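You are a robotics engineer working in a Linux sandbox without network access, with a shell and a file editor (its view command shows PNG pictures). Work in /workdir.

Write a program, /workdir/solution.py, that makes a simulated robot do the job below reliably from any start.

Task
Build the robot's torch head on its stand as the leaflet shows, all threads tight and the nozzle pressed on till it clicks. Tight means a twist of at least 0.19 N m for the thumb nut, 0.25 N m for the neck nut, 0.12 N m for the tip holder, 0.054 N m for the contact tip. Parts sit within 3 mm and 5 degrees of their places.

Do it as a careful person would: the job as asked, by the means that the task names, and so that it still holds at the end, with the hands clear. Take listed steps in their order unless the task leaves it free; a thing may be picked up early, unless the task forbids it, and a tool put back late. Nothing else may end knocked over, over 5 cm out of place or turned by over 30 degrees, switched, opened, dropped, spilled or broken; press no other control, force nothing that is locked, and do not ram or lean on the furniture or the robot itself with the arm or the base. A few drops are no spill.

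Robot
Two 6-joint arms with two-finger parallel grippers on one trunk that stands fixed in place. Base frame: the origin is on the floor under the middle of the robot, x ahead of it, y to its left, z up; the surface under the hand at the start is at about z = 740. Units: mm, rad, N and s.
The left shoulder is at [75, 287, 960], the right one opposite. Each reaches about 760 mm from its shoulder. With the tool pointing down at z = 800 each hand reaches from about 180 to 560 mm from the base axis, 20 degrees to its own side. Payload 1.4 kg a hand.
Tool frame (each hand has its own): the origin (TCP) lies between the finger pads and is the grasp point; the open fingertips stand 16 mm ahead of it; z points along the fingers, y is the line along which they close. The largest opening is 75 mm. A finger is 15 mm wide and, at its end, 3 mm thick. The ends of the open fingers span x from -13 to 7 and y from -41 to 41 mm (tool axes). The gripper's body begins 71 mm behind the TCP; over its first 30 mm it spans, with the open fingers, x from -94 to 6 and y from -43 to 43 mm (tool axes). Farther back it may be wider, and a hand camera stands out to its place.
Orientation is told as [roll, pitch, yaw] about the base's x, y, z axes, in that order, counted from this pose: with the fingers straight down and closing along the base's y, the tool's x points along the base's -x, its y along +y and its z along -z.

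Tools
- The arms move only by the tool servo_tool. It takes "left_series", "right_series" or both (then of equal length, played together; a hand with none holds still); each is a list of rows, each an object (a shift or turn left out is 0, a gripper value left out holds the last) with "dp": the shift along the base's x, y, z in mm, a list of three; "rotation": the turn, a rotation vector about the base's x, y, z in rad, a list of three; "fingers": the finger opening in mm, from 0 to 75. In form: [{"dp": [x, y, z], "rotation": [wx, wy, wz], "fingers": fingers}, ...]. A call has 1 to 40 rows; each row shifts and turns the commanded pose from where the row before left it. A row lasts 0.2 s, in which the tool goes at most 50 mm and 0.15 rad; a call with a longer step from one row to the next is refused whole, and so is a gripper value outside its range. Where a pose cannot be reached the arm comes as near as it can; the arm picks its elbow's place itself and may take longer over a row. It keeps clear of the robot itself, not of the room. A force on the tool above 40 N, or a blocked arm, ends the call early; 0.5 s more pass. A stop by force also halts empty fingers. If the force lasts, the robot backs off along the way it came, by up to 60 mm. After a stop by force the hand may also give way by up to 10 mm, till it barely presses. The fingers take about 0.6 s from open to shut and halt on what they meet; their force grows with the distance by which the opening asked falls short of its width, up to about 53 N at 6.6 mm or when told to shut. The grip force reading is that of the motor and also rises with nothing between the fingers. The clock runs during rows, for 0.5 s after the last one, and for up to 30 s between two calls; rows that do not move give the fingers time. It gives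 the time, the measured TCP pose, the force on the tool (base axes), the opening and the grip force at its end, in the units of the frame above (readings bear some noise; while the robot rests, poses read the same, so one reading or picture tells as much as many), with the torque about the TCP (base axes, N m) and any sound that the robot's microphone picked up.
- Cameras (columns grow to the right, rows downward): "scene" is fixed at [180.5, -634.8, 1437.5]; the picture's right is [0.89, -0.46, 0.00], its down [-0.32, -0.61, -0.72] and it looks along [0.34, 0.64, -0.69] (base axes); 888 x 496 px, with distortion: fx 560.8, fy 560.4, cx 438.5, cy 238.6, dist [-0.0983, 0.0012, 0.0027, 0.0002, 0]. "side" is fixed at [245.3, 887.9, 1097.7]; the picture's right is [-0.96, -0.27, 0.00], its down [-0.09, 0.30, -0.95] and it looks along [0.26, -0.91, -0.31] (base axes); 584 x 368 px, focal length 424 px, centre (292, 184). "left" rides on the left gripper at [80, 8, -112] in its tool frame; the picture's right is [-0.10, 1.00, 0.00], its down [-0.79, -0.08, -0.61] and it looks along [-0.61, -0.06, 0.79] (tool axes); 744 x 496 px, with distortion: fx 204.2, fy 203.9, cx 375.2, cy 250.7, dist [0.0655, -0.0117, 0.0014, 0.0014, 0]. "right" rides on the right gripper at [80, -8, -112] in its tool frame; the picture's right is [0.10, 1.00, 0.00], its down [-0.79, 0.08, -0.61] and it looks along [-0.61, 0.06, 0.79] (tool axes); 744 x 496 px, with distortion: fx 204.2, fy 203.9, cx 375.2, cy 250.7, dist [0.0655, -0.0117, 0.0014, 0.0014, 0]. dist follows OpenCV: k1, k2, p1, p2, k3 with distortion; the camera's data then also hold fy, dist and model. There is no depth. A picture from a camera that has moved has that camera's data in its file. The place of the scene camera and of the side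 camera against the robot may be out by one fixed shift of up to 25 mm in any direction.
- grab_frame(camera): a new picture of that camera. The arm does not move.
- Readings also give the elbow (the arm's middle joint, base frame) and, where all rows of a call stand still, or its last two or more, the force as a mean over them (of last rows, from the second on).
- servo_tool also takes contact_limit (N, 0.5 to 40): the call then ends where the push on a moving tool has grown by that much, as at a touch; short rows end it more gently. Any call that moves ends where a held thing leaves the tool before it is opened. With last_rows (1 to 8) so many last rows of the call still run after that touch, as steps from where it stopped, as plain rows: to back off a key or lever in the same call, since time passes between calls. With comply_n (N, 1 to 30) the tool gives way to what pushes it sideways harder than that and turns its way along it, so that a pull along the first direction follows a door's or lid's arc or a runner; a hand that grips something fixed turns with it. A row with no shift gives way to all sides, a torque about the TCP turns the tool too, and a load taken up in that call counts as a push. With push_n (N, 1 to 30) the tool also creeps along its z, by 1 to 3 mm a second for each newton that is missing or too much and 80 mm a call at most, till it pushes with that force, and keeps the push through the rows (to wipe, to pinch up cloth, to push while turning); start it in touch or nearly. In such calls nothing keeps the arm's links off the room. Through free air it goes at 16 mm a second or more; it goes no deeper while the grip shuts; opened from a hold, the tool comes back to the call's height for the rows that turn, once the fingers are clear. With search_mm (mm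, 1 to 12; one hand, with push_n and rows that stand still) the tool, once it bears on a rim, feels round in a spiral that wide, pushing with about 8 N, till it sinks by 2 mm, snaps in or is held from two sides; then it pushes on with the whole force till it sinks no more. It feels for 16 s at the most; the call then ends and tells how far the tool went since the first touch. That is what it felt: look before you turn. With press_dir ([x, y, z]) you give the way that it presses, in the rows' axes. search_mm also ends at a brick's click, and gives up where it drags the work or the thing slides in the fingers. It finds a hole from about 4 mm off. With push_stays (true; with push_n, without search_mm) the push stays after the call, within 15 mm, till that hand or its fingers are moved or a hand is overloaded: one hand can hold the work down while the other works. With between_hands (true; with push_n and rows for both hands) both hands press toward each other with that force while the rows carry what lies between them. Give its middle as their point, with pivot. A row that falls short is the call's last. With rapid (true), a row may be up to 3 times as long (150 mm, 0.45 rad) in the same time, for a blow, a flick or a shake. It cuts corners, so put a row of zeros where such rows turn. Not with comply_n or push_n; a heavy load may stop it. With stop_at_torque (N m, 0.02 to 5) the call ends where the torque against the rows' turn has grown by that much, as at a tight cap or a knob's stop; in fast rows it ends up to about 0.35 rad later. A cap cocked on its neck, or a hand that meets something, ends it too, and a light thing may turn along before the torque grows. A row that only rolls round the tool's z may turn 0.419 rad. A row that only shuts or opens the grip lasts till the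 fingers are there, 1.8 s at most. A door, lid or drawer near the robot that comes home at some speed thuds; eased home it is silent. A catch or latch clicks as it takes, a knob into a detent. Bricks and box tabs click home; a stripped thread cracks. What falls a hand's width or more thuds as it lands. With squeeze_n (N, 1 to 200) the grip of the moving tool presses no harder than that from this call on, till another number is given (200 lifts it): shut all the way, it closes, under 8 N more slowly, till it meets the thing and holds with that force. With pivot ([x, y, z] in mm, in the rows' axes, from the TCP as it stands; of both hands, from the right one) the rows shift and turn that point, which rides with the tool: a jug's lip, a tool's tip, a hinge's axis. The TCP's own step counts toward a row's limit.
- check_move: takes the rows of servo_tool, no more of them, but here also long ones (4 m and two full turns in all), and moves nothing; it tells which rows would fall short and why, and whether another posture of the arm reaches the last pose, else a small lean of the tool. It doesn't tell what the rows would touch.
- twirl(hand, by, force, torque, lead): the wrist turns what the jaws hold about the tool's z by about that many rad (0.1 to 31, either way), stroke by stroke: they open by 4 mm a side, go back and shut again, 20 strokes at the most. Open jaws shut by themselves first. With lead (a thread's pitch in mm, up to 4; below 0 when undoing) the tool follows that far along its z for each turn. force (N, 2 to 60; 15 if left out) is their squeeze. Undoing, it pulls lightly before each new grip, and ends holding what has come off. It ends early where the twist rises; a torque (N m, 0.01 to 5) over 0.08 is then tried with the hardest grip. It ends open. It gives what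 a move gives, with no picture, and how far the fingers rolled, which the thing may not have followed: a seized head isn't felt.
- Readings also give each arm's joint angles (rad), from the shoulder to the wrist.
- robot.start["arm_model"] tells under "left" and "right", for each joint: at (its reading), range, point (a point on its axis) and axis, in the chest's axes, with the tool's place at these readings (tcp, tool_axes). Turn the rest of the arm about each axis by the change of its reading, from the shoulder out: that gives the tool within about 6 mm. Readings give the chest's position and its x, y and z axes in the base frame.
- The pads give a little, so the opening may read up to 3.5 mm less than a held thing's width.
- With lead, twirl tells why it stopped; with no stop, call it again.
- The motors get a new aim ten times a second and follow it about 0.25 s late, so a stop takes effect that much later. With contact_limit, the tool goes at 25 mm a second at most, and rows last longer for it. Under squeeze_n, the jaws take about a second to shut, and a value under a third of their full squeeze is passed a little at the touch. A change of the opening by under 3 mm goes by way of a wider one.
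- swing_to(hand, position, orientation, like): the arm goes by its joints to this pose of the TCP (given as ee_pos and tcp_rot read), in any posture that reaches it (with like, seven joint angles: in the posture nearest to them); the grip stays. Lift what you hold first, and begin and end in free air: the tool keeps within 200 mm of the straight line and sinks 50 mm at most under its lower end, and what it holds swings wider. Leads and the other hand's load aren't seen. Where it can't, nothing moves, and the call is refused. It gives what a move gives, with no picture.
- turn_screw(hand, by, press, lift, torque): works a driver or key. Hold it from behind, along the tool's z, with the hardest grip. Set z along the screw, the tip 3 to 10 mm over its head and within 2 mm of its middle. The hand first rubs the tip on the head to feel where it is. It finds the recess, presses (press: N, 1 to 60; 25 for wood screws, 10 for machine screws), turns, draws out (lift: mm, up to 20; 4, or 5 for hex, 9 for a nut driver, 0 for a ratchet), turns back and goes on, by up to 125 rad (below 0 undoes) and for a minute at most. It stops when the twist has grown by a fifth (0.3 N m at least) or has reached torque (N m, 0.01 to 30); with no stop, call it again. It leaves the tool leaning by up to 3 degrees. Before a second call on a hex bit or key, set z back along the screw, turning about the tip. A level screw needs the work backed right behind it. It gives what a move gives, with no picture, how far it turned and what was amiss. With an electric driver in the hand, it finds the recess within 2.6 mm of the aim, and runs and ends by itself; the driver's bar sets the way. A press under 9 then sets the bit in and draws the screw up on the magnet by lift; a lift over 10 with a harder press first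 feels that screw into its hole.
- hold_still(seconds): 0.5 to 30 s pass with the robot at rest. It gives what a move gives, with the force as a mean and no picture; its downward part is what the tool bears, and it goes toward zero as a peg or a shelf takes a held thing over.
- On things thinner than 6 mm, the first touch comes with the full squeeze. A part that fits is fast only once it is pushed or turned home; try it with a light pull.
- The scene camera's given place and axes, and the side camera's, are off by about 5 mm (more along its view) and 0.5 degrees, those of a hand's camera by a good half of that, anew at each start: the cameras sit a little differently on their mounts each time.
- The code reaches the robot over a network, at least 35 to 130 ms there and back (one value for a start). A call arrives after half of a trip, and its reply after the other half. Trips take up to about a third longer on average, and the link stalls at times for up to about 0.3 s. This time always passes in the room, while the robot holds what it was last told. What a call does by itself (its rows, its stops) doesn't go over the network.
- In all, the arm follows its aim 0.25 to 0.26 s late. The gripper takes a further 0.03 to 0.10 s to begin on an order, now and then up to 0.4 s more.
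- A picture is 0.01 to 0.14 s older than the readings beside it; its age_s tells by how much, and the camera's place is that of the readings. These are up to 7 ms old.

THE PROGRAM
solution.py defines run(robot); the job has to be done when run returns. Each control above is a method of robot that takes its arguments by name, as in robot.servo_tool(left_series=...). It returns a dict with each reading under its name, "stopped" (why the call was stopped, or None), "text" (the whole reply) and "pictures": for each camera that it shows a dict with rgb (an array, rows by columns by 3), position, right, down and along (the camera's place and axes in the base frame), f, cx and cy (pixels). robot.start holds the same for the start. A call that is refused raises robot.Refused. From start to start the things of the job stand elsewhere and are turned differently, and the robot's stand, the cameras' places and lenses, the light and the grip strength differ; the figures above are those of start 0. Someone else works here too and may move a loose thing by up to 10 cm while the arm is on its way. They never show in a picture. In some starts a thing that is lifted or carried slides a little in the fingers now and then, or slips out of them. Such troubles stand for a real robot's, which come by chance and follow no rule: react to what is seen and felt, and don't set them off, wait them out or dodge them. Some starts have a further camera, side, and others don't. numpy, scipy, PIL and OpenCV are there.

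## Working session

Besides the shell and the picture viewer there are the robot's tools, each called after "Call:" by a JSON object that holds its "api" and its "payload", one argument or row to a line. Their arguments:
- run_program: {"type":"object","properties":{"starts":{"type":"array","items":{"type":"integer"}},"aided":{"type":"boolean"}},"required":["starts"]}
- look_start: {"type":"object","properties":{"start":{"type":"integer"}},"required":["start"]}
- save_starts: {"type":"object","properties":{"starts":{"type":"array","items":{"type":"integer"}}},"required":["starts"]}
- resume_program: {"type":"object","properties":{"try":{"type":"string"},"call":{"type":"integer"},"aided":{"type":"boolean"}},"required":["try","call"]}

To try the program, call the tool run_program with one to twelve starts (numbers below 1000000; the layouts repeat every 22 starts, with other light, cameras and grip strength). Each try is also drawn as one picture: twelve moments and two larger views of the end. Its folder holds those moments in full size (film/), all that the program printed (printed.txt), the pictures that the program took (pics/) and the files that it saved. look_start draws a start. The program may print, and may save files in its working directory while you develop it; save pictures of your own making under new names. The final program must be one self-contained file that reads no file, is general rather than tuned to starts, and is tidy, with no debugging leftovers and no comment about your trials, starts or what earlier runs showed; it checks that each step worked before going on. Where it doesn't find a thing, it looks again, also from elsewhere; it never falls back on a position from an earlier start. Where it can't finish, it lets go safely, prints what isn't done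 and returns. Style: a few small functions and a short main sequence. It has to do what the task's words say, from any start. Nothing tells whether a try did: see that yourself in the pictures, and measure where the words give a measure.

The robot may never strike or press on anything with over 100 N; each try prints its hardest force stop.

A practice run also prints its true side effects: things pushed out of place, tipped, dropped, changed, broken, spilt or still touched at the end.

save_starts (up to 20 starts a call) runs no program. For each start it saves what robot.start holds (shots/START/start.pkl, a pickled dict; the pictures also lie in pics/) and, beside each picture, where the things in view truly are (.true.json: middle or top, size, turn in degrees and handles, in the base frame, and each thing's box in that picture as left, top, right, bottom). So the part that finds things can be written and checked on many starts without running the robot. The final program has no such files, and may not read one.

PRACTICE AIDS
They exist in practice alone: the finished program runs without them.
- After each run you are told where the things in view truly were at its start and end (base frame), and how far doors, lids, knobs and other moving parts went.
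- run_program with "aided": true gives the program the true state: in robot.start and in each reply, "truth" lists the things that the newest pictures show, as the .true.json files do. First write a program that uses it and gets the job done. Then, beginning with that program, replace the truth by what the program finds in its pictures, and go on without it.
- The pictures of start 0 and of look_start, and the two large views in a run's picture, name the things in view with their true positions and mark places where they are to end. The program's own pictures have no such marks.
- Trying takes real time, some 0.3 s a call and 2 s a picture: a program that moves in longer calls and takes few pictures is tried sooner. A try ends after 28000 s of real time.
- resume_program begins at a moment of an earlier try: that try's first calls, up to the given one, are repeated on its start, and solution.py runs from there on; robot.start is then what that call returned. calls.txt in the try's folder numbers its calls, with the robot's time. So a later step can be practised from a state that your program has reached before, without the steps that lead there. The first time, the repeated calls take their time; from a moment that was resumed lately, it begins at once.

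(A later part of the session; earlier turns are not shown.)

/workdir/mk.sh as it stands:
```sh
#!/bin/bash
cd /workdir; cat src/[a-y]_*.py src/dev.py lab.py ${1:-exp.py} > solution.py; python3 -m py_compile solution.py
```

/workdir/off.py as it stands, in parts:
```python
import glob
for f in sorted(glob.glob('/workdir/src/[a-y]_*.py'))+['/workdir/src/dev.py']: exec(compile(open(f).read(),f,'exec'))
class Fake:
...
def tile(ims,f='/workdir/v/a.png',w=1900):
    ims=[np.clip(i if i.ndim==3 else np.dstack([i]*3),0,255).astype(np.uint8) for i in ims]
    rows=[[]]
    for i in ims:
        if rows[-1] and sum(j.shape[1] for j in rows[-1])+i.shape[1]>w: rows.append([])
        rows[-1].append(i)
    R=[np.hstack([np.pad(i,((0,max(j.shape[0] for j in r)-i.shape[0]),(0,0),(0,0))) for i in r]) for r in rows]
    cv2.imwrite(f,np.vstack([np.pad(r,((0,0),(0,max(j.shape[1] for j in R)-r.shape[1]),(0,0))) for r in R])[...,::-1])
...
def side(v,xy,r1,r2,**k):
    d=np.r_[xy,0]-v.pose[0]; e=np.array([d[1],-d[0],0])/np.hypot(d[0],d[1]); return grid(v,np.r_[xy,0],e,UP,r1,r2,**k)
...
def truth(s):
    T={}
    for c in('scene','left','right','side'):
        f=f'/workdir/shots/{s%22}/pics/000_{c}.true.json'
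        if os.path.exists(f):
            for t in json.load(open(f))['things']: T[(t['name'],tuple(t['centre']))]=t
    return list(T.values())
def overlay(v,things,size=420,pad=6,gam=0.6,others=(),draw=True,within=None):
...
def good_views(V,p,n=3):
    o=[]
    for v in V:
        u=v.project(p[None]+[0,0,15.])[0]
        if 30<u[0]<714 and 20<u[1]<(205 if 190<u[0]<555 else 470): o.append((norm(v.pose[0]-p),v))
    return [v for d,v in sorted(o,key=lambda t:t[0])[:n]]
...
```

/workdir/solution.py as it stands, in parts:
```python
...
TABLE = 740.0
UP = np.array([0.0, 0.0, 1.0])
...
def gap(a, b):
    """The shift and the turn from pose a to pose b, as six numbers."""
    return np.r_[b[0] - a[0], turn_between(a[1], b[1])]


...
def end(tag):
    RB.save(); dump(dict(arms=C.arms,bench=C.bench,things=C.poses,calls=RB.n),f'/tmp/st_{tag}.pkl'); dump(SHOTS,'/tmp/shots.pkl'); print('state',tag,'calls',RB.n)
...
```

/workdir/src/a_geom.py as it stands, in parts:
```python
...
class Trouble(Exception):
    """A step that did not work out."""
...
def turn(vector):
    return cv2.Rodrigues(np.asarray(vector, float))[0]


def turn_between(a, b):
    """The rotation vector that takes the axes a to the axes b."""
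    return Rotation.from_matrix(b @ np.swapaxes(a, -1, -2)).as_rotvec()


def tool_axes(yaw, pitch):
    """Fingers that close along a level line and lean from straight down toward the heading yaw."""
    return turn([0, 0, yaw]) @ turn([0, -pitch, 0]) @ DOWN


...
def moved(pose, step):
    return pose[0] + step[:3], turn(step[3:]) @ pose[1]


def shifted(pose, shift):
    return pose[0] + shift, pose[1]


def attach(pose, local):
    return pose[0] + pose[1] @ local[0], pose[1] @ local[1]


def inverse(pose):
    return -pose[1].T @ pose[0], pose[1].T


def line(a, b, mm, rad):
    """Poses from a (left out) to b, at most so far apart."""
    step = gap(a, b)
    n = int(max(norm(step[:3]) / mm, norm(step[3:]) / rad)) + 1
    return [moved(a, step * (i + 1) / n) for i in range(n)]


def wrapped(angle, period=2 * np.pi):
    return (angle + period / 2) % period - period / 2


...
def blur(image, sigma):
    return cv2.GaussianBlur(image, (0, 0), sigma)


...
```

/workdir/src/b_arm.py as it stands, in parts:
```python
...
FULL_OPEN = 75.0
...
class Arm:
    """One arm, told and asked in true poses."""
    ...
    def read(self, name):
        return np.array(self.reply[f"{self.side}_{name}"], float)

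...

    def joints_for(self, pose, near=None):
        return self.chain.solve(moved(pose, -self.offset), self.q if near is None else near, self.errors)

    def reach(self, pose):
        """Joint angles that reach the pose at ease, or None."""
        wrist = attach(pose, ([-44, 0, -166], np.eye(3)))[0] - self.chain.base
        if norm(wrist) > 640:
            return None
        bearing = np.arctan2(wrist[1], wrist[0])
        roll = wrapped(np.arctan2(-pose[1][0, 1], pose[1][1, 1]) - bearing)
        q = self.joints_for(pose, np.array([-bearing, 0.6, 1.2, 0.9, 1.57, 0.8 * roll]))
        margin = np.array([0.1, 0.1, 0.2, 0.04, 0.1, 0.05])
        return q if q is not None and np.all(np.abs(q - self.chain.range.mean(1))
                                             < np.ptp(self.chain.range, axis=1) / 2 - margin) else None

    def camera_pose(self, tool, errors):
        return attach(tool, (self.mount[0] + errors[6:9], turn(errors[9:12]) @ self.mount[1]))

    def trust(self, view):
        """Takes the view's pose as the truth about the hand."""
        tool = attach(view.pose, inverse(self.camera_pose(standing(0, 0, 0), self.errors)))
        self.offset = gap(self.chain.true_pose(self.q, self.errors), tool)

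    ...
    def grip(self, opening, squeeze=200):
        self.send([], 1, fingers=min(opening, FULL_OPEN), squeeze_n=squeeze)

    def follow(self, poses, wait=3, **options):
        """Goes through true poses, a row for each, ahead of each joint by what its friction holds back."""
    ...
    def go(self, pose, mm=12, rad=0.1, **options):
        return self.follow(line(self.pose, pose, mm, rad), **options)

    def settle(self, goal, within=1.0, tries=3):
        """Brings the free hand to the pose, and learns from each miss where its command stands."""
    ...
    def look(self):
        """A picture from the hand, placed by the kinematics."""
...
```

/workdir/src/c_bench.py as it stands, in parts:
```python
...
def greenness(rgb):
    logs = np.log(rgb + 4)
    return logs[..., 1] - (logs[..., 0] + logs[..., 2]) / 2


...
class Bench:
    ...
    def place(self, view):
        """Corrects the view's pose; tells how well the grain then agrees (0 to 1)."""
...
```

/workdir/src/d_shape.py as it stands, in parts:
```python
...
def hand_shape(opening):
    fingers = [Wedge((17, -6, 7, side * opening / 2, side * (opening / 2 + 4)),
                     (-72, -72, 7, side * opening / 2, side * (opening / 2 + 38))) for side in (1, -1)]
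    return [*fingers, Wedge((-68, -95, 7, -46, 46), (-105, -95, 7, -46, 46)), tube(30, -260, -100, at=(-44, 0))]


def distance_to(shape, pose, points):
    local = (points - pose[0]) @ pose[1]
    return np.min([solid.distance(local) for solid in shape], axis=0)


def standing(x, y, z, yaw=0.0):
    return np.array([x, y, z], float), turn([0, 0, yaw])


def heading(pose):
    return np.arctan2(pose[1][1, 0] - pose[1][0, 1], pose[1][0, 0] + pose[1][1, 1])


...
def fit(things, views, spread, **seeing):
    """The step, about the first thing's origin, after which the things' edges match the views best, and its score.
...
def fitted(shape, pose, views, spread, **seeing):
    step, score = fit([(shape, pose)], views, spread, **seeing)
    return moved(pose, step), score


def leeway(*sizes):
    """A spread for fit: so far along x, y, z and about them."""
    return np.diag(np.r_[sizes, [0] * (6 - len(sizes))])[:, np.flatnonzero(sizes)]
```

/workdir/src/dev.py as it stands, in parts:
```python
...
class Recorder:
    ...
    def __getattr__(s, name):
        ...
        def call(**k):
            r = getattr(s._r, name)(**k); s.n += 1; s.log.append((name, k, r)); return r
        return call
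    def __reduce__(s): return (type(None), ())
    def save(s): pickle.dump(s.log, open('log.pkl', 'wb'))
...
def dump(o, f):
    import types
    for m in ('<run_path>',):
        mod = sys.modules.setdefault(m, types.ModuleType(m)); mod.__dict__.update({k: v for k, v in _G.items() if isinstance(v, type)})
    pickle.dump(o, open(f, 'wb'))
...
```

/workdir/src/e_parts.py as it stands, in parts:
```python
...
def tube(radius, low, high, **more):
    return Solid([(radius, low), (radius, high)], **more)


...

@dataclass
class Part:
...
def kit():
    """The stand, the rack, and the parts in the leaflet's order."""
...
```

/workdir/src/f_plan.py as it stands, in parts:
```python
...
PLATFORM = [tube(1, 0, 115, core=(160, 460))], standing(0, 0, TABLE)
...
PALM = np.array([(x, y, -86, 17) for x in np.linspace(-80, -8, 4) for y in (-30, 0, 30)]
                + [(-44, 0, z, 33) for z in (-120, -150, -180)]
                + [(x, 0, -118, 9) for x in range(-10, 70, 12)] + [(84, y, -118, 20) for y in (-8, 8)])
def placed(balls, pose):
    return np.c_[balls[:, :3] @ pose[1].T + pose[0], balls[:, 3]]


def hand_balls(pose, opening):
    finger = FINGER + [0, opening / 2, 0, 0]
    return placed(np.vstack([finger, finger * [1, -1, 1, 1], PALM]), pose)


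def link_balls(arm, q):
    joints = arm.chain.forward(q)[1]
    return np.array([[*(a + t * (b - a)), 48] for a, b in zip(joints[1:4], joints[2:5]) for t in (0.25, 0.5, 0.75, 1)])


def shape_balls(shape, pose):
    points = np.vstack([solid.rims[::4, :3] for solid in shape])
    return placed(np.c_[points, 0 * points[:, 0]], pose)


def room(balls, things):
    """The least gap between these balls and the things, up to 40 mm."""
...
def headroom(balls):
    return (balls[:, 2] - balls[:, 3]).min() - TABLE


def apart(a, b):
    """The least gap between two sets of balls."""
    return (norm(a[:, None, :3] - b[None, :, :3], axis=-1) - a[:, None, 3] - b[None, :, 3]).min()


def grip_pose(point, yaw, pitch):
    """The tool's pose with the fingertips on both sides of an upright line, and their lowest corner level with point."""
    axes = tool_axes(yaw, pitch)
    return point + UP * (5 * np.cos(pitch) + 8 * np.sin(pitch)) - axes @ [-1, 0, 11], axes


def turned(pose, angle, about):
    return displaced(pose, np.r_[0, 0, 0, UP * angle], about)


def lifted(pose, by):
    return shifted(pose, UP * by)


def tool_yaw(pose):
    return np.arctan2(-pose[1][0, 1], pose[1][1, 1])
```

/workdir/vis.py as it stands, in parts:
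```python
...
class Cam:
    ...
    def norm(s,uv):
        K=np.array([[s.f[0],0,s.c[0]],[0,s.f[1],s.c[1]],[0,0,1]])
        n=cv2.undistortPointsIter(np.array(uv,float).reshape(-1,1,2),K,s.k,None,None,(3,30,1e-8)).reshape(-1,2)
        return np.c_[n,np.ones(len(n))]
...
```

View /workdir/v/a.png

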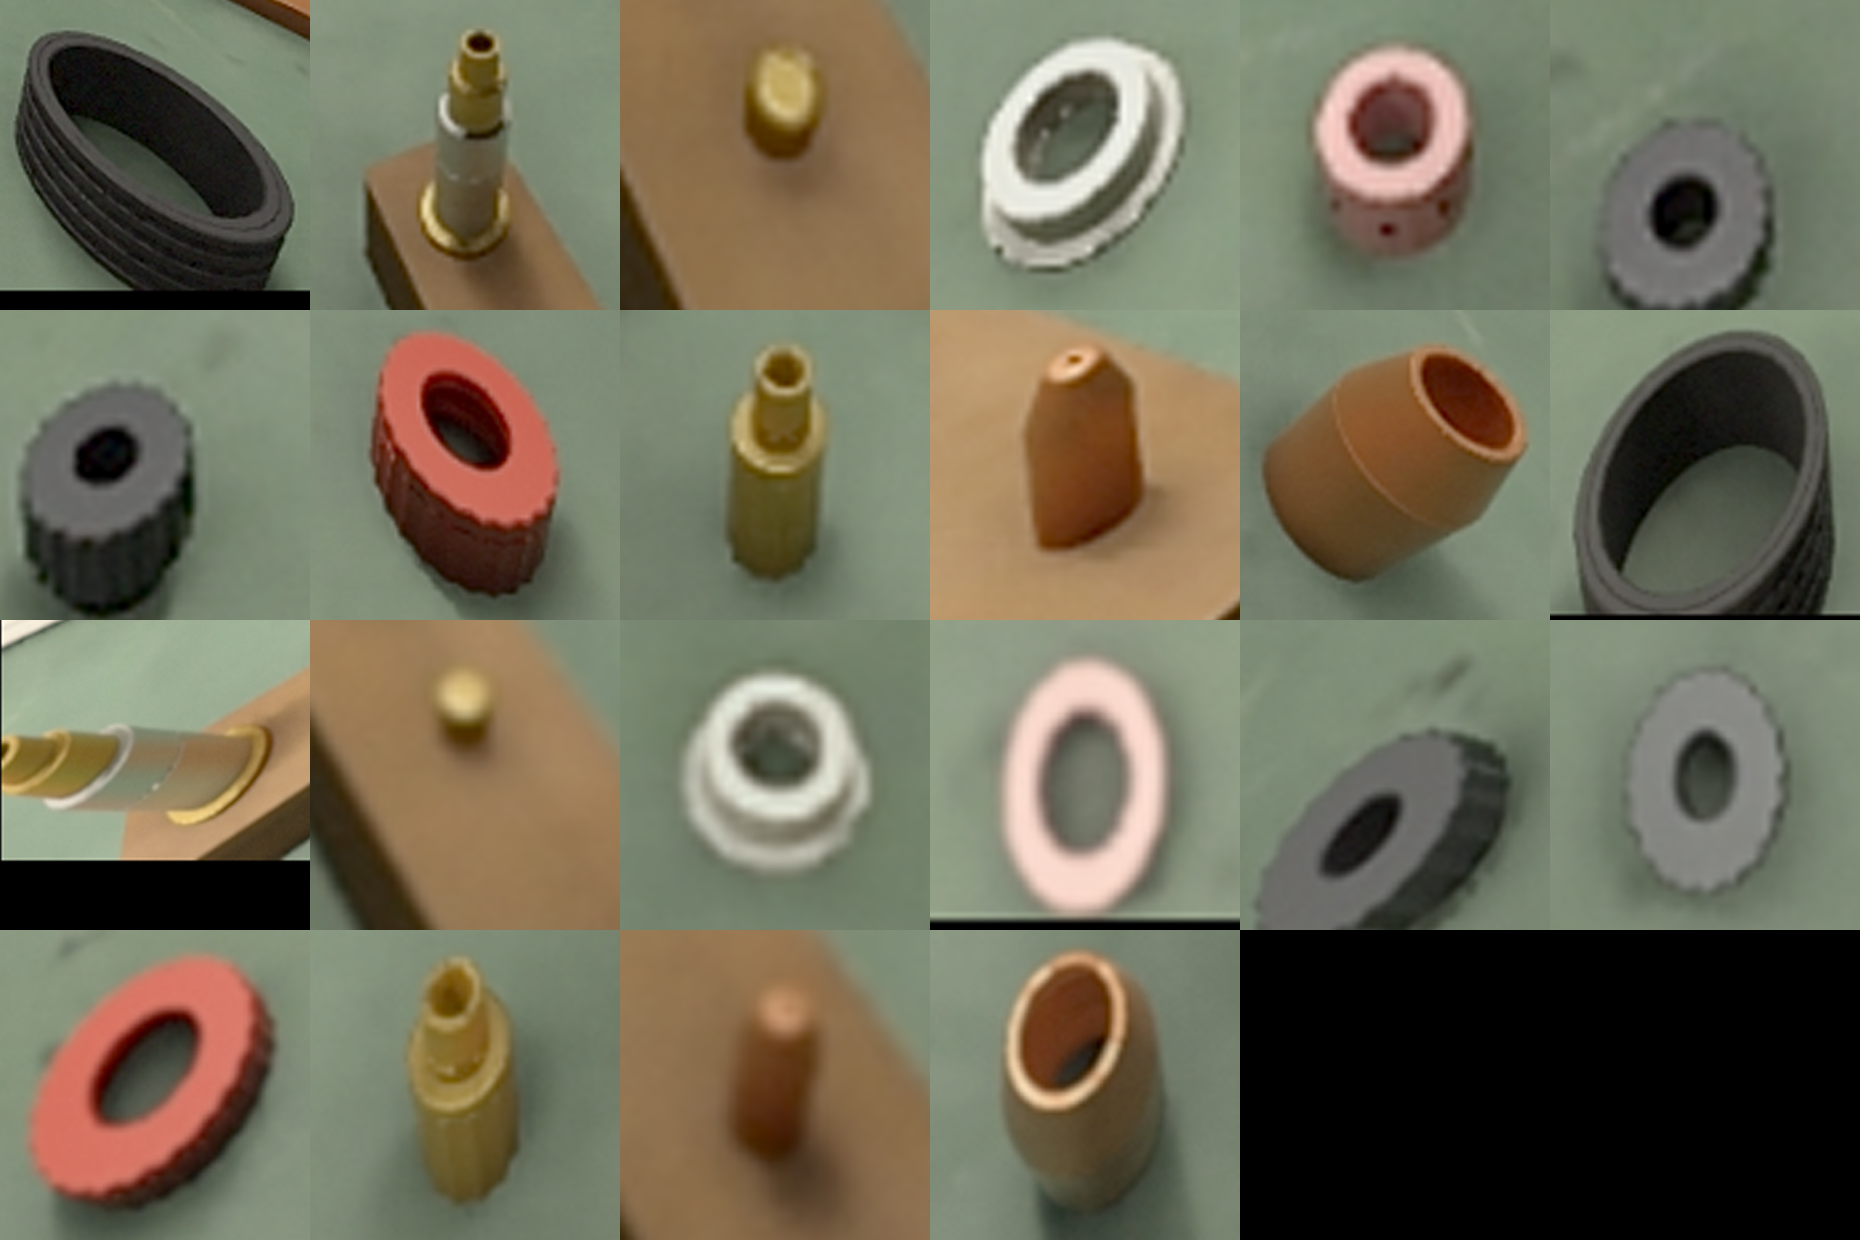

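```bash
cd /workdir && sed -i 's/^@dataclass$/@dataclass(eq=False)/' src/e_parts.py && cat > src/g_cell.py <<'EOF'


# ---------------------------------------------------------------- the work cell

class Cell:
    """Both arms, the bench and the places of all things on it."""

    def __init__(self, robot):
        self.arms = [Arm(robot, side) for side in ("left", "right")]
        self.stand, self.rack, *self.parts = self.all = kit()
        self.bench = None

    def other(self, arm):
        return self.arms[self.arms[0] is arm]

    def things(self, *but):
        return [part.thing for part in self.all if part.pose is not None and part not in but]

    def near(self, point, radius, *but):
        return [thing for thing in self.things(*but) if distance_to(*thing, point[None])[0] < radius]

    def seat(self, part):
        """Where the part belongs: on the studs, or on the torch body."""
        base = self.stand if self.parts.index(part) < 4 else self.parts[1]
        x, y, _ = attach(base.pose, standing(part.stud, 0, 0))[0]
        return standing(x, y, TABLE + part.seat, heading(base.pose))

    def see(self, arm):
        """A picture from the hand, placed on the bench's grain; the arm learns from it where it is."""
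        view = arm.look()
        view.agreement = self.bench.place(view)
        arm.trust(view)
        view.hands = [(hand_shape(a.opening), a.pose) for a in self.arms]
        return view

    def spare(self, arm, pose, opening, q=None):
        """The least gap between the hand at this pose, with its load, and anything else."""
        balls = np.vstack([hand_balls(pose, opening), *(shape_balls(*thing) for thing in arm.load(pose))])
        bulk = coarse_balls(pose, opening)
        if q is not None:
            balls, bulk = (np.vstack([some, link_balls(arm, q)]) for some in (balls, bulk))
        other = self.other(arm)
        theirs = np.vstack([coarse_balls(other.pose, other.opening), link_balls(other, other.q)])
        return min(room(balls, self.things() + [PLATFORM]), headroom(balls), before_leaflet(balls), apart(bulk, theirs))

    def routes(self, arm, goal):
        """Ways to the goal, the lowest first: up, across (straight, or bent toward the arm's base), and down."""
        start, base = arm.pose, arm.chain.base[:2]
        bearings = [arm.bearing(pose[0]) for pose in (start, goal)]
        yaws = [b + wrapped(tool_yaw(pose) - b) for b, pose in zip(bearings, (start, goal))]
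        tilt = turn_between(turn(UP * (yaws[1] - yaws[0])) @ start[1], goal[1])
        axes = turn(UP * (yaws[0] - yaws[1]) / 2) @ turn(-tilt / 2) @ goal[1]
        middle = (start[0][:2] + goal[0][:2]) / 2
        inner = [base + r * np.array([np.cos(np.mean(bearings)), np.sin(np.mean(bearings))]) for r in (430, 330)]
        for rise in (0, 15, 30, 50, 75, 100, 130, 160, 200):
            z = max(start[0][2], goal[0][2]) + rise
            for bend in [middle, *inner]:
                for share in (1, 0.4)[:1 + (rise > 30)]:
                    up, down = (lifted(pose, z - pose[0][2] - (1 - share) * rise) for pose in (start, goal))
                    yield [start, up, (np.r_[bend, z], axes), down, goal]

    def route(self, arm, goal, opening):
        """A clear path to the goal, or None."""
        ends = [(pose, self.spare(arm, pose, opening)) for pose in (arm.pose, goal)]

        def clear(pose):
            need = min(14, *(spare - 1.5 + 0.15 * norm(pose[0] - end[0]) for end, spare in ends))
            q = arm.reach(pose)
            return q is not None and self.spare(arm, pose, opening, q) > need

        for corners in self.routes(arm, goal):
            path = [pose for a, b in zip(corners, corners[1:]) for pose in line(a, b, 16, 0.1)]
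            if all(clear(pose) for first in (3, 1, 2, 0) for pose in path[first::4]):
                return path

    def travel(self, arm, goal, fingers=None):
        """Takes the hand to the goal by a way that is clear."""
        path = self.route(arm, goal, max(arm.opening, fingers or 0))
        if path is None:
            raise Trouble(f"no clear way for the {arm.side} hand to {goal[0].round()}")
        stopped = arm.follow(path, fingers=fingers)
        if stopped:
            raise Trouble(f"the {arm.side} arm was stopped: {stopped}")

    def park(self, arm):
        goal = np.array([290.0, 420 * arm.sign, 980]), tool_axes(0.2 * arm.sign, 0.1)
        if norm(arm.pose[0] - goal[0]) > 30:
            self.travel(arm, goal)

    def watch(self, worker, tools, point):
        """Sets the free hand's camera where it sees the point from the side of the worker's, clear of these tool poses."""
        arm = self.other(worker)
        mount = arm.camera_pose(standing(0, 0, 0), arm.errors)
        busy = np.vstack([np.vstack([coarse_balls(tool, worker.opening + 10), link_balls(worker, worker.reach(tool))])
                          for tool in tools])
        hiding = [(hand_shape(worker.opening), tools[0]), *self.near(point, 150)]
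        options = []
        for bearing, distance, height in itertools.product(np.arange(-2.2, 2.3, 0.15), (130, 160, 190, 230, 280), (20, 50, 90)):
            eye = point - [distance * np.cos(bearing), distance * np.sin(bearing), -height]
            across = abs(np.sin(bearing - tool_yaw(tools[0])))
            if across < 0.55 or (eye[1] - point[1]) * arm.sign < -40:
                continue
            ray = point + np.linspace(25, 120, 20)[:, None] * (eye - point) / norm(eye - point)
            free = np.clip(min(distance_to(*thing, ray).min() for thing in hiding) / 8, 0, 1)
            for pitch, aside in itertools.product((0.15, 0.4, 0.65, 0.85), (-0.9, -0.6, 0, 0.6, 0.9)):
                axes = tool_axes(bearing + aside, pitch)
                x, y, depth = (point - eye) @ axes @ mount[1]
                if free and abs(x) < 1.2 * depth and -0.85 * depth < y < (-0.25 if abs(x) < 0.75 * depth else 0.2) * depth:
                    options.append((free * across / depth * (1 - height / 400), (eye - axes @ mount[0], axes)))
        arm.grip(10)
        for _, pose in sorted(options, key=lambda option: -option[0]):
            if (apart(coarse_balls(pose, 10), busy) > 20 and (q := arm.reach(pose)) is not None
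                    and apart(link_balls(arm, q), busy) > 25 and self.spare(arm, pose, 10, q) > 20
                    and (path := self.route(arm, pose, 10))):
                arm.follow(path)
                return arm
        raise Trouble(f"no place for the {arm.side} camera")

    def register(self, view, point, things, others=()):
        """Shifts a view across its line of sight till these things, round the point, stand where they are known to be."""
        sight = (point - view.pose[0]) / norm(point - view.pose[0])
        across = np.cross(sight, UP) / norm(np.cross(sight, UP))
        spread = 0.7 * np.vstack([np.c_[across, np.cross(sight, across)], np.zeros((3, 2))])
        step, score = fit(things, [view], spread, others=others, within=(point, 45))
        view.pose = shifted(view.pose, -step[:3])
        view.arm.trust(view)
        view.registered = step[:3], score

    def gauge(self, arm, point, watcher, slack=1.0):
        """Measures how the held part lies in the fingers and against what stands at the point; tells the fit's score."""
        views = [self.see(hand) for hand in (arm, watcher)]
        things = self.near(point, 45)
        for view in views:
            self.register(view, point, things, arm.load(arm.pose))
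        tool = arm.pose
        (shape, pose), (x, y, z) = arm.load(tool)[0], tool[1].T
        turns = [0.012 * y, 0.004 * np.cross(y, UP), 0.004 * UP][:3 if arm.holds.period else 2]
        spread = np.array([[*x, 0, 0, 0], [*z, 0, 0, 0], [*(0.3 * y), 0, 0, 0],
                           *([*np.cross(axis, pose[0] - tool[0] - 10 * z), *axis] for axis in turns)]).T
        pose, score = fitted(shape, pose, views, spread * slack, others=things)
        before, arm.held = arm.held, attach(inverse(tool), pose)
        note("gauge", views, [(shape, pose), *things], (point, 45), score, gap(before, arm.held))
        return score
EOF
python3 - <<'EOF'
s=open('/workdir/src/f_plan.py').read()
s=s.replace('''def link_balls(''','''def coarse_balls(pose, opening):
    fingers = [(x, side * (opening / 2 + r / 3), z, r) for side in (1, -1)
               for x, z, r in ((0, 8, 11), (-6, -10, 17), (-14, -35, 25), (-45, -50, 27))]
    return placed(np.vstack([fingers, PALM + [0, 0, 0, 5]]), pose)


def link_balls(''')
s=s.replace('''def apart(''','''def before_leaflet(balls):
    """The least gap to the space kept for the leaflet, which leans back at the far side of the bench."""
    x, y, z, radius = balls.T
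    return (np.maximum(680 + 0.5 * (z - TABLE) - x, np.abs(y) - 330) - radius).min()


def apart(''')
s+='''

def arc(pose, about, angle, drop=0.0):
    """Poses along a turn about an upright line."""
    n = int(abs(angle) / 0.13) + 1
    return [lifted(turned(pose, angle * (i + 1) / n, about), -drop * (i + 1) / n) for i in range(n)]
'''
open('/workdir/src/f_plan.py','w').write(s)
s=open('/workdir/src/b_arm.py').read()
s=s.replace('''    def joints_for(self''','''    def bearing(self, point):
        return np.arctan2(point[1] - self.chain.base[1], point[0] - self.chain.base[0])

    def load(self, pose):
        """What the hand holds, as a list of things, with the tool at this pose."""
        return [] if self.holds is None else [(self.holds.shape, attach(pose, self.held))]

    def joints_for(self''')
s=s.replace('''        wrist = attach(pose, ([-44, 0, -166], np.eye(3)))[0] - self.chain.base
        if norm(wrist) > 640:
            return None
        bearing = np.arctan2(wrist[1], wrist[0])
        roll = wrapped(np.arctan2(-pose[1][0, 1], pose[1][1, 1]) - bearing)
''','''        wrist = pose[0] + pose[1] @ [-44, 0, -166]
        bearing = self.bearing(wrist)
        roll = wrapped(tool_yaw(pose) - bearing)
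        if norm(wrist - self.chain.base) > 640 or abs(roll) > 2.3:
            return None
''')
open('/workdir/src/b_arm.py','w').write(s)
EOF
cat > src/h_handle.py <<'EOF'


# ---------------------------------------------------------------- taking and setting down

def grasp_pose(part, yaw, pitch):
    return grip_pose(part.pose[0] + UP * part.low, yaw, pitch)


def effort(cell, arm, tool, part, opening, rise):
    """How awkward it is to work on the part with the tool at this pose and so far above it."""
    joints = []
    for pose in (lifted(tool, rise), tool):
        joints.append(arm.reach(pose))
        if joints[-1] is None:
            return np.inf
    balls = np.vstack([hand_balls(lifted(tool, 3), opening), link_balls(arm, joints[1])])
    spare = min(room(balls, cell.things(part) + [PLATFORM]), headroom(placed(PALM, tool)))
    if spare < 2:
        return np.inf
    return 10 / spare + (0.4 / min(q[2] for q in joints)) ** 2 + 0.4 * joints[1][5] ** 2


def placing(cell, arm, part, held, goal, rise):
    """The effort and the pose of the easiest way to set the part at the goal, turned as its shape allows."""
    tool = attach(goal, inverse(held))
    tools = [turned(tool, angle, goal[0]) for angle in np.arange(0, 6.2, part.period or 0.3)]
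    return min(((effort(cell, arm, tool, part, part.width + 10, rise), tool) for tool in tools
                if abs(wrapped(tool_yaw(tool) - arm.bearing(goal[0]))) < (1.9 if part.period else 1.1)),
               key=lambda option: option[0], default=(np.inf, None))


def lift_for(part):
    """How far the hand rises before it travels with the part, or after it has let it go."""
    sunk = 0 if part.pose[0][2] < TABLE + 2 else TABLE + 42 - part.pose[0][2]
    return max(sunk, part.height - part.low) + 12


def plan(cell, part, goal, rise):
    """The effort, arm, yaw and pitch of the easiest grasp that brings the part to the goal."""
    best = np.inf, None, 0, 0
    for arm, pitch in itertools.product(cell.arms, (0.55, 0.45, 0.65, 0.35, 0.75, 0.25, 0.85, 0.95)):
        yaws = (heading(part.pose) + np.array([0, np.pi]) if part.name == "insulating plate"
                else arm.bearing(part.pose[0]) + np.arange(-1.5, 1.6, 0.25))
        takes = sorted((effort(cell, arm, grasp_pose(part, yaw, pitch), part, part.width + 20, lift_for(part))
                        + 6 * (pitch - 0.55) ** 2, yaw) for yaw in yaws)
        for cost, yaw in takes[:None if part.period else 1]:
            if cost < best[0]:
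                held = attach(inverse(grasp_pose(part, yaw, pitch)), part.pose)
                cost += placing(cell, arm, part, held, goal, rise)[0]
                best = min(best, (cost, arm, yaw, pitch), key=lambda option: option[0])
    return best


def spot(cell, arm, part, slack, lift=0.0):
    """Looks at a standing part and corrects its pose."""
    view = cell.see(arm)
    spread = leeway(slack, slack, lift, 0, 0, slack * 0.008 * bool(part.period))
    before = part.pose
    part.pose, score = fitted(*part.thing, [view], spread, others=cell.near(part.pose[0], 150, part))
    note("spot", [view], [part.thing], None, score, gap(before, part.pose))
    if score < 0.35:
        raise Trouble(f"the {part.name} is not where it was")


def take(cell, arm, part, yaw, pitch):
    """Grips the part and lifts it."""
    rise, twist = lift_for(part), yaw - heading(part.pose)
    cell.park(cell.other(arm))
    cell.travel(arm, lifted(grasp_pose(part, yaw, pitch), rise), fingers=min(part.width + 22, FULL_OPEN))
    for slack in (4, 1):
        spot(cell, arm, part, slack)
        arm.settle(grasp_pose(part, heading(part.pose) + twist, pitch))
    say("at grasp", gap(grasp_pose(part, heading(part.pose) + twist, pitch), arm.pose)[:3])
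    arm.grip(0, squeeze=12)
    arm.grip(0)
    say("opening", arm.opening, arm.read("grasp_force"))
    if abs(arm.opening - part.width + 1) > 3:
        raise Trouble(f"the fingers missed the {part.name}")
    spot(cell, arm, part, 1)
    arm.holds, arm.held, part.pose = part, attach(inverse(arm.pose), part.pose), None
    arm.go(lifted(arm.pose, rise), mm=6)


def let_go(arm):
    part, part.pose = arm.holds, attach(arm.pose, arm.held)
    arm.grip(part.width + 10)
    arm.holds = arm.held = None


def lower(cell, arm, watcher, goal, point, slack):
    """Lowers the held part along the goal's axis till it rests there; on a rim, it feels for the way in."""
    trim, blocked, steps = np.zeros(6), 0, 0
    for _ in range(90):
        before = attach(arm.pose, arm.held)
        height = before[0][2] - goal[0][2]
        angle, radius = 2.4 * (blocked // 3), min(1.6, 0.5 * (blocked // 3))
        target = shifted(goal, [radius * np.cos(angle), radius * np.sin(angle), height])
        miss = gap(before, target)
        trim = np.clip(0.7 * trim + 0.5 * miss * (steps > 0), -TRIM, TRIM)
        step = 3 if abs(before[0][2] - point[2]) < 5 and not blocked else 5
        arm.follow([attach(moved(lifted(target, -step), trim), inverse(arm.held))], wait=1)
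        steps += 1
        sunk = before[0][2] - attach(arm.pose, arm.held)[0][2]
        blocked = blocked + 1 if sunk < 0.8 else 0 if sunk > 2 else blocked
        state(arm, goal, f"lower {blocked}")
        if blocked % 3 == 2 and sunk < 0.8:
            cell.gauge(arm, point, watcher, 0.6)
            state(arm, goal, "gauged")
            if attach(arm.pose, arm.held)[0][2] - goal[0][2] < slack:
                return
        if blocked > 18:
            break
    raise Trouble(f"the {arm.holds.name} does not go on")


TRIM = np.array([3.5, 3.5, 0, 0.02, 0.02, 0.02])


def hover_for(cell, part):
    """How far over its seat the part is clear of what is built."""
    seat = cell.seat(part)[0]
    tops = [other.pose[0][2] + other.height for other in cell.all
            if other is not part and other.pose is not None and norm(other.pose[0][:2] - seat[:2]) < 5]
    return max([*tops, TABLE + part.entry]) + 10 - seat[2]


def put(cell, arm, part):
    """Sets the held part on the torch, as far as it goes without turning."""
    seat, rise = cell.seat(part), hover_for(cell, part)
    tool = placing(cell, arm, part, arm.held, seat, rise)[1]
    if tool is None:
        raise Trouble(f"no way to bring the {part.name} to its place")
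    seat, entry = attach(tool, arm.held), part.entry - part.seat
    point = seat[0] + UP * entry
    cell.travel(arm, lifted(tool, rise))
    watcher = cell.watch(arm, [lifted(tool, entry + 3), lifted(tool, rise), tool], point)
    say("watcher", watcher.pose[0], tool_yaw(watcher.pose), "worker", tool_yaw(tool))
    for height, slack in ((rise, 2), (entry + 7, 0.7)):
        if cell.gauge(arm, point, watcher, slack) < 0.35:
            raise Trouble(f"the {part.name} is not in the fingers as it was")
        state(arm, seat, "gauged")
        arm.go(attach(lifted(seat, min(height, entry + 7) - 2 * (slack < 1)), inverse(arm.held)), mm=5)
    lower(cell, arm, watcher, lifted(seat, part.thread), point, 2.5)
    return watcher


# ---------------------------------------------------------------- threads

def sweep(cell, arm, part, tool):
    """How far the tool can turn about the part, clockwise and the other way."""
    ends = []
    for way in (-0.1, 0.1):
        angle = 0
        while abs(angle) < 2.2:
            pose = turned(tool, angle + way, part.pose[0])
            q = arm.reach(pose)
            if q is None or q[2] < 0.35 or room(np.vstack([hand_balls(lifted(pose, 2), part.width + 10), link_balls(arm, q)]),
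                                                cell.things(part)) < 3:
                break
            angle += way
        ends.append(angle)
    return ends


def screw(cell, arm, part):
    """Turns the part down, stroke by stroke, till the fingers slip on it at a squeeze that makes it tight."""
    seat = cell.seat(part)[0]
    options = []
    for hand, pitch in itertools.product(cell.arms, (0.45, 0.55, 0.65, 0.75)):
        bearing = hand.bearing(seat)
        last, first = sweep(cell, hand, part, grip_pose(seat + UP * (part.low + part.thread / 2), bearing, pitch))
        options.append((first - last + 0.3 * (hand is arm), hand, pitch, bearing + first, last - first))
    _, hand, pitch, yaw, angle = max(options, key=lambda option: option[0])
    say("screw", hand.side, pitch, yaw, angle)
    arm.go(lifted(arm.pose, part.height - part.low + 10), mm=8)
    cell.park(cell.other(hand))
    cell.travel(hand, lifted(grasp_pose(part, yaw, pitch), part.height - part.low + 10), fingers=part.width + 12)
    heights, slipped = [], 0
    for stroke in range(60):
        hand.settle(grasp_pose(part, yaw, pitch), within=1.5, tries=2)
        view, things = cell.see(hand), cell.near(part.pose[0], 45, part)
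        cell.register(view, part.pose[0], things, [part.thing])
        pose, score = fitted(*part.thing, [view], leeway(0, 0, 2.5 if stroke == 0 else 0.6), others=things)
        heights.append(pose[0][2] - seat[2])
        part.pose = standing(*seat[:2], pose[0][2])
        note("screw", [view], [part.thing, *things], (pose[0], 45), score, [heights[-1], *gap(grasp_pose(part, yaw, pitch), hand.pose)[:3], 0, 0])
        advance = -angle * part.lead / 2 / np.pi
        if len(heights) > 3 and heights[-4] - heights[-1] < 0.4:
            break
        tool = grasp_pose(part, yaw, pitch)
        hand.grip(0, squeeze=32)
        hand.follow(arc(lifted(tool, -0.5), seat, angle, advance), wait=0)
        say("stroke", hand.opening, hand.read("grasp_force"), hand.read("ft_torque")[2], hand.read("wrist_force"), extra(hand.reply) or "")
        hand.grip(part.width + 11)
        hand.follow(arc(turned(tool, angle, seat), seat, -angle), wait=2)
    return hand


def start_thread(cell, arm, part):
    """Gives the held part its first turn."""
    tool = arm.pose
    part.pose = attach(tool, arm.held)
    arm.grip(0, squeeze=32)
    arm.follow(arc(lifted(tool, -2), part.pose[0], sweep(cell, arm, part, tool)[0]), wait=1)


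def fit_part(cell, part):
    cost, arm, yaw, pitch = plan(cell, part, cell.seat(part), hover_for(cell, part))
    if arm is None:
        raise Trouble(f"no grasp for the {part.name}")
    say("plan", part.name, arm.side, cost, yaw, pitch)
    take(cell, arm, part, yaw, pitch)
    watcher = put(cell, arm, part)
    if part.thread:
        cell.park(watcher)
        start_thread(cell, arm, part)
    let_go(arm)
    seat = cell.seat(part)
    part.pose = np.r_[seat[0][:2], part.pose[0][2]], turn(UP * heading(part.pose))
    if part.thread:
        arm = screw(cell, arm, part)
    arm.go(lifted(arm.pose, max(hover_for(cell, part), part.height) - part.low + 5), mm=8)
    spot(cell, arm, part, 0.5, 1.0)
    say("rests", gap(seat, part.pose))
    if not part.period:
        part.pose = standing(*seat[0][:2], part.pose[0][2])
EOF
cat > lab.py <<'EOF'
import json
SHOTS=[]; T0=time.time(); LOG=[]; LOUD=False
def say(*a):
    t=' '.join(str(round(float(x),2) if isinstance(x,(float,np.floating)) else x) for x in a)
    LOG.append(f'{RB.n:5d} {time.time()-T0:5.0f} {t}')
    with open('log.txt','a') as f: f.write(LOG[-1]+'\n')
    if LOUD: print(t,flush=True)
def note(tag,views,things,within=None,score=0,step=np.zeros(6)):
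    import copy
    step=np.array(step,float)
    say(f'#{len(SHOTS)}',tag,score,step[:3].round(2),np.degrees(step[3:]).round(1),[(round(float(getattr(v,'agreement',0)),2),)+((v.registered[0].round(1).tolist(),round(float(v.registered[1]),2)) if hasattr(v,'registered') else ()) for v in views])
    for v in views:
        u=copy.copy(v); u.jpg=cv2.imencode('.jpg',(255*(v.rgb/255).clip(0,1)**0.5).astype(np.uint8),[cv2.IMWRITE_JPEG_QUALITY,95,cv2.IMWRITE_JPEG_SAMPLING_FACTOR,cv2.IMWRITE_JPEG_SAMPLING_FACTOR_444])[1]
        u.rgb=u.slopes=u.bench=None; u.side=v.arm.side; u.arm=None; SHOTS.append((tag,u,things,within))
def begin(robot,f):
    global L,R,RB,C
    st=load(f); C=st['cell']; RB=Recorder(robot,st['calls'])
    for old,new in zip(C.all,kit()): new.pose=old.pose; old.__dict__.update(new.__dict__)
    for a in C.arms:
        a.robot=RB; was=a.read_pose; a.note(robot.start); d=gap(was,a.read_pose)
        if norm(d[:3])>3: print('replay differs',a.side,d); a.command=moved(a.command,d)
    L,R=C.arms; return C
def keep(tag):
    dump(dict(cell=C,calls=RB.n),f'st_{tag}.pkl'); dump(SHOTS,'shots.pkl'); say('state',tag,'calls',RB.n)
def extra(reply):
    return [l for l in reply['text'].split('\n') if not l.startswith(('left','right','chest','clock','taken'))]
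def state(arm,goal,tag=''):
    p=attach(arm.pose,arm.held); e=gap(goal,p); c=gap(arm.read_pose,arm.command)
    say(tag,'e',e[:3].round(1),np.degrees(e[3:]).round(1),'cmd',c[:3].round(1),'F',arm.read('wrist_force'),arm.reply['stopped'] or '',extra(arm.reply) or '')
EOF
python3 - <<'EOF'
s=open('/workdir/src/dev.py').read()
s=s.replace("s.n += 1; s.log.append((name, k, r)); return r","s.n += 1\n            if r.get('stopped') or extra(r): say('!!',r.get('stopped'),extra(r))\n            return r")
open('/workdir/src/dev.py','w').write(s)
s=open('/workdir/off.py').read()
s+='''
SHAPES={p.name:p.shape for p in kit()}
def unpack(v):
    v.rgb=255*(cv2.imdecode(v.jpg,1).astype(np.float32)/255)**2; v.slopes=None; soft=blur(v.rgb,0.6)
    v.bench=(greenness(soft) > 0.115) & (soft[..., 1] > 1.07 * soft[..., 0]) & (soft[..., 1] > 14); return v
'''
open('/workdir/off.py','w').write(s)
EOF
cat > mkstate.py <<'EOF'
exec(open('off.py').read())
for s in map(int,sys.argv[1:]):
    arms,V,B=load(f'/tmp/cal{s}.pkl'); C=Cell.__new__(Cell); C.arms=arms; C.bench=B; C.stand,C.rack,*C.parts=C.all=kit()
    for t in truth(s):
        if t['name'] not in SHAPES: continue
        part=[p for p in C.parts if p.name==t['name'] and p.pose is None][0]
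        p=standing(*t['centre'][:2],t['foot_top_z'][0],np.radians(t['yaw'])); O=[([tube(0.5,0,42,core=(30,30))],standing(*p[0][:2],740))] if t['foot_top_z'][0]>741 else ()
        part.pose=fitted(part.shape,p,good_views(V,p[0],4),leeway(5,5,0,0,0,0.02*(t['size'][0]>100)),others=O)[0]
    n=C.parts[5].pose[0]
    for k,d in((C.stand,[-80,155]),(C.rack,[0,-60])):
        p=standing(*(n[:2]+d),740,-np.pi/2); k.pose=fitted(k.shape,p,good_views(V,p[0],6),leeway(2,2,0,0,0,0.01))[0]
    C.parts[5].pose=(n,C.rack.pose[1])
    for a in arms: a.command=a.read_pose
    dump(dict(cell=C,calls=44),f'/tmp/st_s{s}.pkl')
EOF
cat > show.py <<'EOF'
exec(open('off.py').read())
S=load(glob.glob(f'runs/{sys.argv[1]}*/shots.pkl')[0]); ims=[]
sel=[i for a in sys.argv[2:] for i in (range(int(a.split('-')[0]),int(a.split('-')[1])+1) if '-' in a else [int(a)])] or range(len(S))
n=len(sel); size=470 if n<=12 else 380 if n<=20 else 270
for i in list(sel)[:49]:
    tag,v,things,within=S[i]; unpack(v)
    im=overlay(v,things,size,pad=10,draw=not os.environ.get('RAW'),within=within) if things and not os.environ.get('FULL') else cv2.resize(255*(v.rgb[::-1,::-1]/255).clip(0,1)**0.6,(size*4//3,size*8//9))
    im=np.ascontiguousarray(im.clip(0,255)).astype(np.uint8); cv2.putText(im,f'{i} {v.side[0]} {tag}',(5,18),0,0.55,(255,255,0),2); ims.append(im)
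tile(ims)
EOF
python3 mkstate.py 2 4 6 && cat > t13.py <<'EOF'
exec(open('off.py').read())
for s in (2,4):
  C=load(f'/tmp/st_s{s}.pkl')['cell']
  for part in C.parts:
    t=time.time(); cost,arm,yaw,pitch=plan(C,part,C.seat(part),hover_for(C,part)); print(part.name,part.pose[0],round(cost,1),arm and arm.side,round(yaw,2),pitch,round(time.time()-t,1)); part.pose=C.seat(part)
EOF
python3 t13.py
```

```text
insulating plate [281.59 270.26 740.  ] 2.7 right 1.89 0.75 0.9
torch body [547.86 232.32 740.  ] 1.4 left -0.89 0.55 4.3
thumb nut [587.66 493.2  740.  ] 1.8 left 0.35 0.45 3.5
thumb nut [396.55 100.4  740.  ] 1.5 left -0.29 0.65 8.6
rubber boot [646.61 384.47 740.  ] 1.5 left 0.14 0.65 4.0
torch neck [ 574.11 -105.94  764.  ] 1.2 right 0.61 0.65 8.5
neck nut [ 497.15 -252.08  740.  ] 1.6 right 0.11 0.65 4.7
wire liner [ 573.63 -166.07  744.  ] 3.3 right 0.26 0.65 5.8
insulator sleeve [ 424.71 -171.23  740.  ] 1.5 right 0.34 0.65 7.6
tip holder [496.19 -79.29 740.  ] 1.9 right 0.72 0.65 7.8
gas diffuser [567.82 101.51 740.  ] 2.5 left 0.13 0.35 5.5
contact tip [ 573.64 -220.75  775.  ] 2.7 right 0.15 0.65 4.2
gas nozzle [373.08 -26.32 740.  ] 1.5 left -0.81 0.55 8.0
insulating plate [247.91 161.49 740.  ] inf None 0 0 0.8
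torch body [357.67   9.87 740.  ] 1.1 right 0.31 0.55 10.4
thumb nut [558.98 265.84 740.  ] 1.8 left -0.07 0.55 3.2
thumb nut [471.8  380.48 740.  ] 1.5 left 0.19 0.55 2.6
rubber boot [290.65 294.78 740.  ] 1.7 right 1.2 0.65 7.9
torch neck [ 572.88 -188.72  764.  ] 1.1 right 0.46 0.55 5.3
neck nut [ 517.53 -410.07  740.  ] 1.5 right -0.24 0.55 3.7
wire liner [ 574.53 -249.18  744.  ] 3.2 right 0.1 0.55 4.9
insulator sleeve [ 438.42 -192.01  740.  ] 1.4 right 0.28 0.55 8.9
tip holder [602.98  -4.04 740.  ] 1.9 left -0.76 0.65 8.1
gas diffuser [600.87  66.05 740.  ] 1.7 left -0.41 0.65 5.9
contact tip [ 576.2  -304.09  775.  ] 2.7 right -0.01 0.65 3.9
gas nozzle [ 661.12 -312.17  740.  ] 1.6 right -0.02 0.65 4.1
```

```bash
cd /workdir && cat > exp.py <<'EOF'
STATE,FIRST,LAST='/tmp/st_s2.pkl',0,13
def run(robot):
    C=begin(robot,STATE)
    try:
        for i in range(FIRST,LAST):
            fit_part(C,C.parts[i]); keep(i+1)
    except Exception: print(traceback.format_exc()[-700:]); keep('x')
    print('\n'.join(l for l in LOG if any(k in l for k in('plan','rests','state','!!'))))
EOF
./mk.sh
```

```text
(no output)
```

Call:
{"api": "resume_program", "payload": {
  "try": "007_start2",
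  "call": 44
}}

```text
start 2: the program ran to its end; ended at 84 s after 1 calls; force stops 0; side effects: none; picture: runs/027_start2/film.png
truly, at the start (base frame, mm): insulating plate middle [276.0, 270.0, 745.0], turned 108.0 degrees; torch body middle [542.0, 234.0, 766.0], turned 31.0 degrees; rubber boot middle [641.0, 386.0, 755.0], turned 47.0 degrees; torch neck middle [570.0, -105.0, 808.0], turned -90.0 degrees; wire liner middle [570.0, -165.0, 768.0], turned -90.0 degrees; insulator sleeve middle [421.0, -171.0, 747.0], turned -28.0 degrees; gas diffuser middle [563.0, 102.0, 746.0], turned -148.0 degrees; thumb nut middle [582.0, 495.0, 749.0], turned -35.0 degrees; thumb nut middle [391.0, 100.0, 749.0], turned 23.0 degrees; neck nut middle [493.0, -252.0, 749.0], turned 111.0 degrees; tip holder middle [492.0, -79.0, 758.0], turned 58.0 degrees; contact tip middle [570.0, -220.0, 791.0], turned -90.0 degrees; gas nozzle middle [368.0, -26.0, 777.0], turned 160.0 degrees
truly, at the end (base frame, mm): insulating plate middle [276.0, 270.0, 745.0], turned 108.0 degrees; torch body middle [542.0, 234.0, 766.0], turned 31.0 degrees; rubber boot middle [641.0, 386.0, 755.0], turned 47.0 degrees; torch neck middle [570.0, -105.0, 808.0], turned -90.0 degrees; wire liner middle [570.0, -165.0, 768.0], turned -90.0 degrees; insulator sleeve middle [421.0, -171.0, 747.0], turned -28.0 degrees; gas diffuser middle [563.0, 102.0, 746.0], turned -148.0 degrees; thumb nut middle [582.0, 495.0, 749.0], turned -35.0 degrees; thumb nut middle [391.0, 100.0, 749.0], turned 23.0 degrees; neck nut middle [493.0, -252.0, 749.0], turned 111.0 degrees; tip holder middle [492.0, -79.0, 758.0], turned 58.0 degrees; contact tip middle [570.0, -220.0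, 791.0], turned -90.0 degrees; gas nozzle middle [368.0, -26.0, 777.0], turned 160.0 degrees
ck (most recent call last):
  File "solution.py", line 1219, in run
    fit_part(C,C.parts[i]); keep(i+1)
    ~~~~~~~~^^^^^^^^^^^^^^
  File "solution.py", line 1140, in fit_part
    take(cell, arm, part, yaw, pitch)
    ~~~~^^^^^^^^^^^^^^^^^^^^^^^^^^^^^
  File "solution.py", line 997, in take
    cell.travel(arm, lifted(grasp_pose(part, yaw, pitch), rise), fingers=min(part.width + 22, FULL_OPEN))
    ~~~~~~~~~~~^^^^^^^^^^^^^^^^^^^^^^^^^^^^^^^^^^^^^^^^^^^^^^^^^^^^^^^^^^^^^^^^^^^^^^^^^^^^^^^^^^^^^^^^^^
  File "solution.py", line 865, in travel
    raise Trouble(f"no clear way for the {arm.side} hand to {goal[0].round()}")
<run_path>.Trouble: no clear way for the right hand to [284. 262. 778.]

   44    38 plan insulating plate right 2.68 1.89 0.75
   45    44 state x calls 45
```

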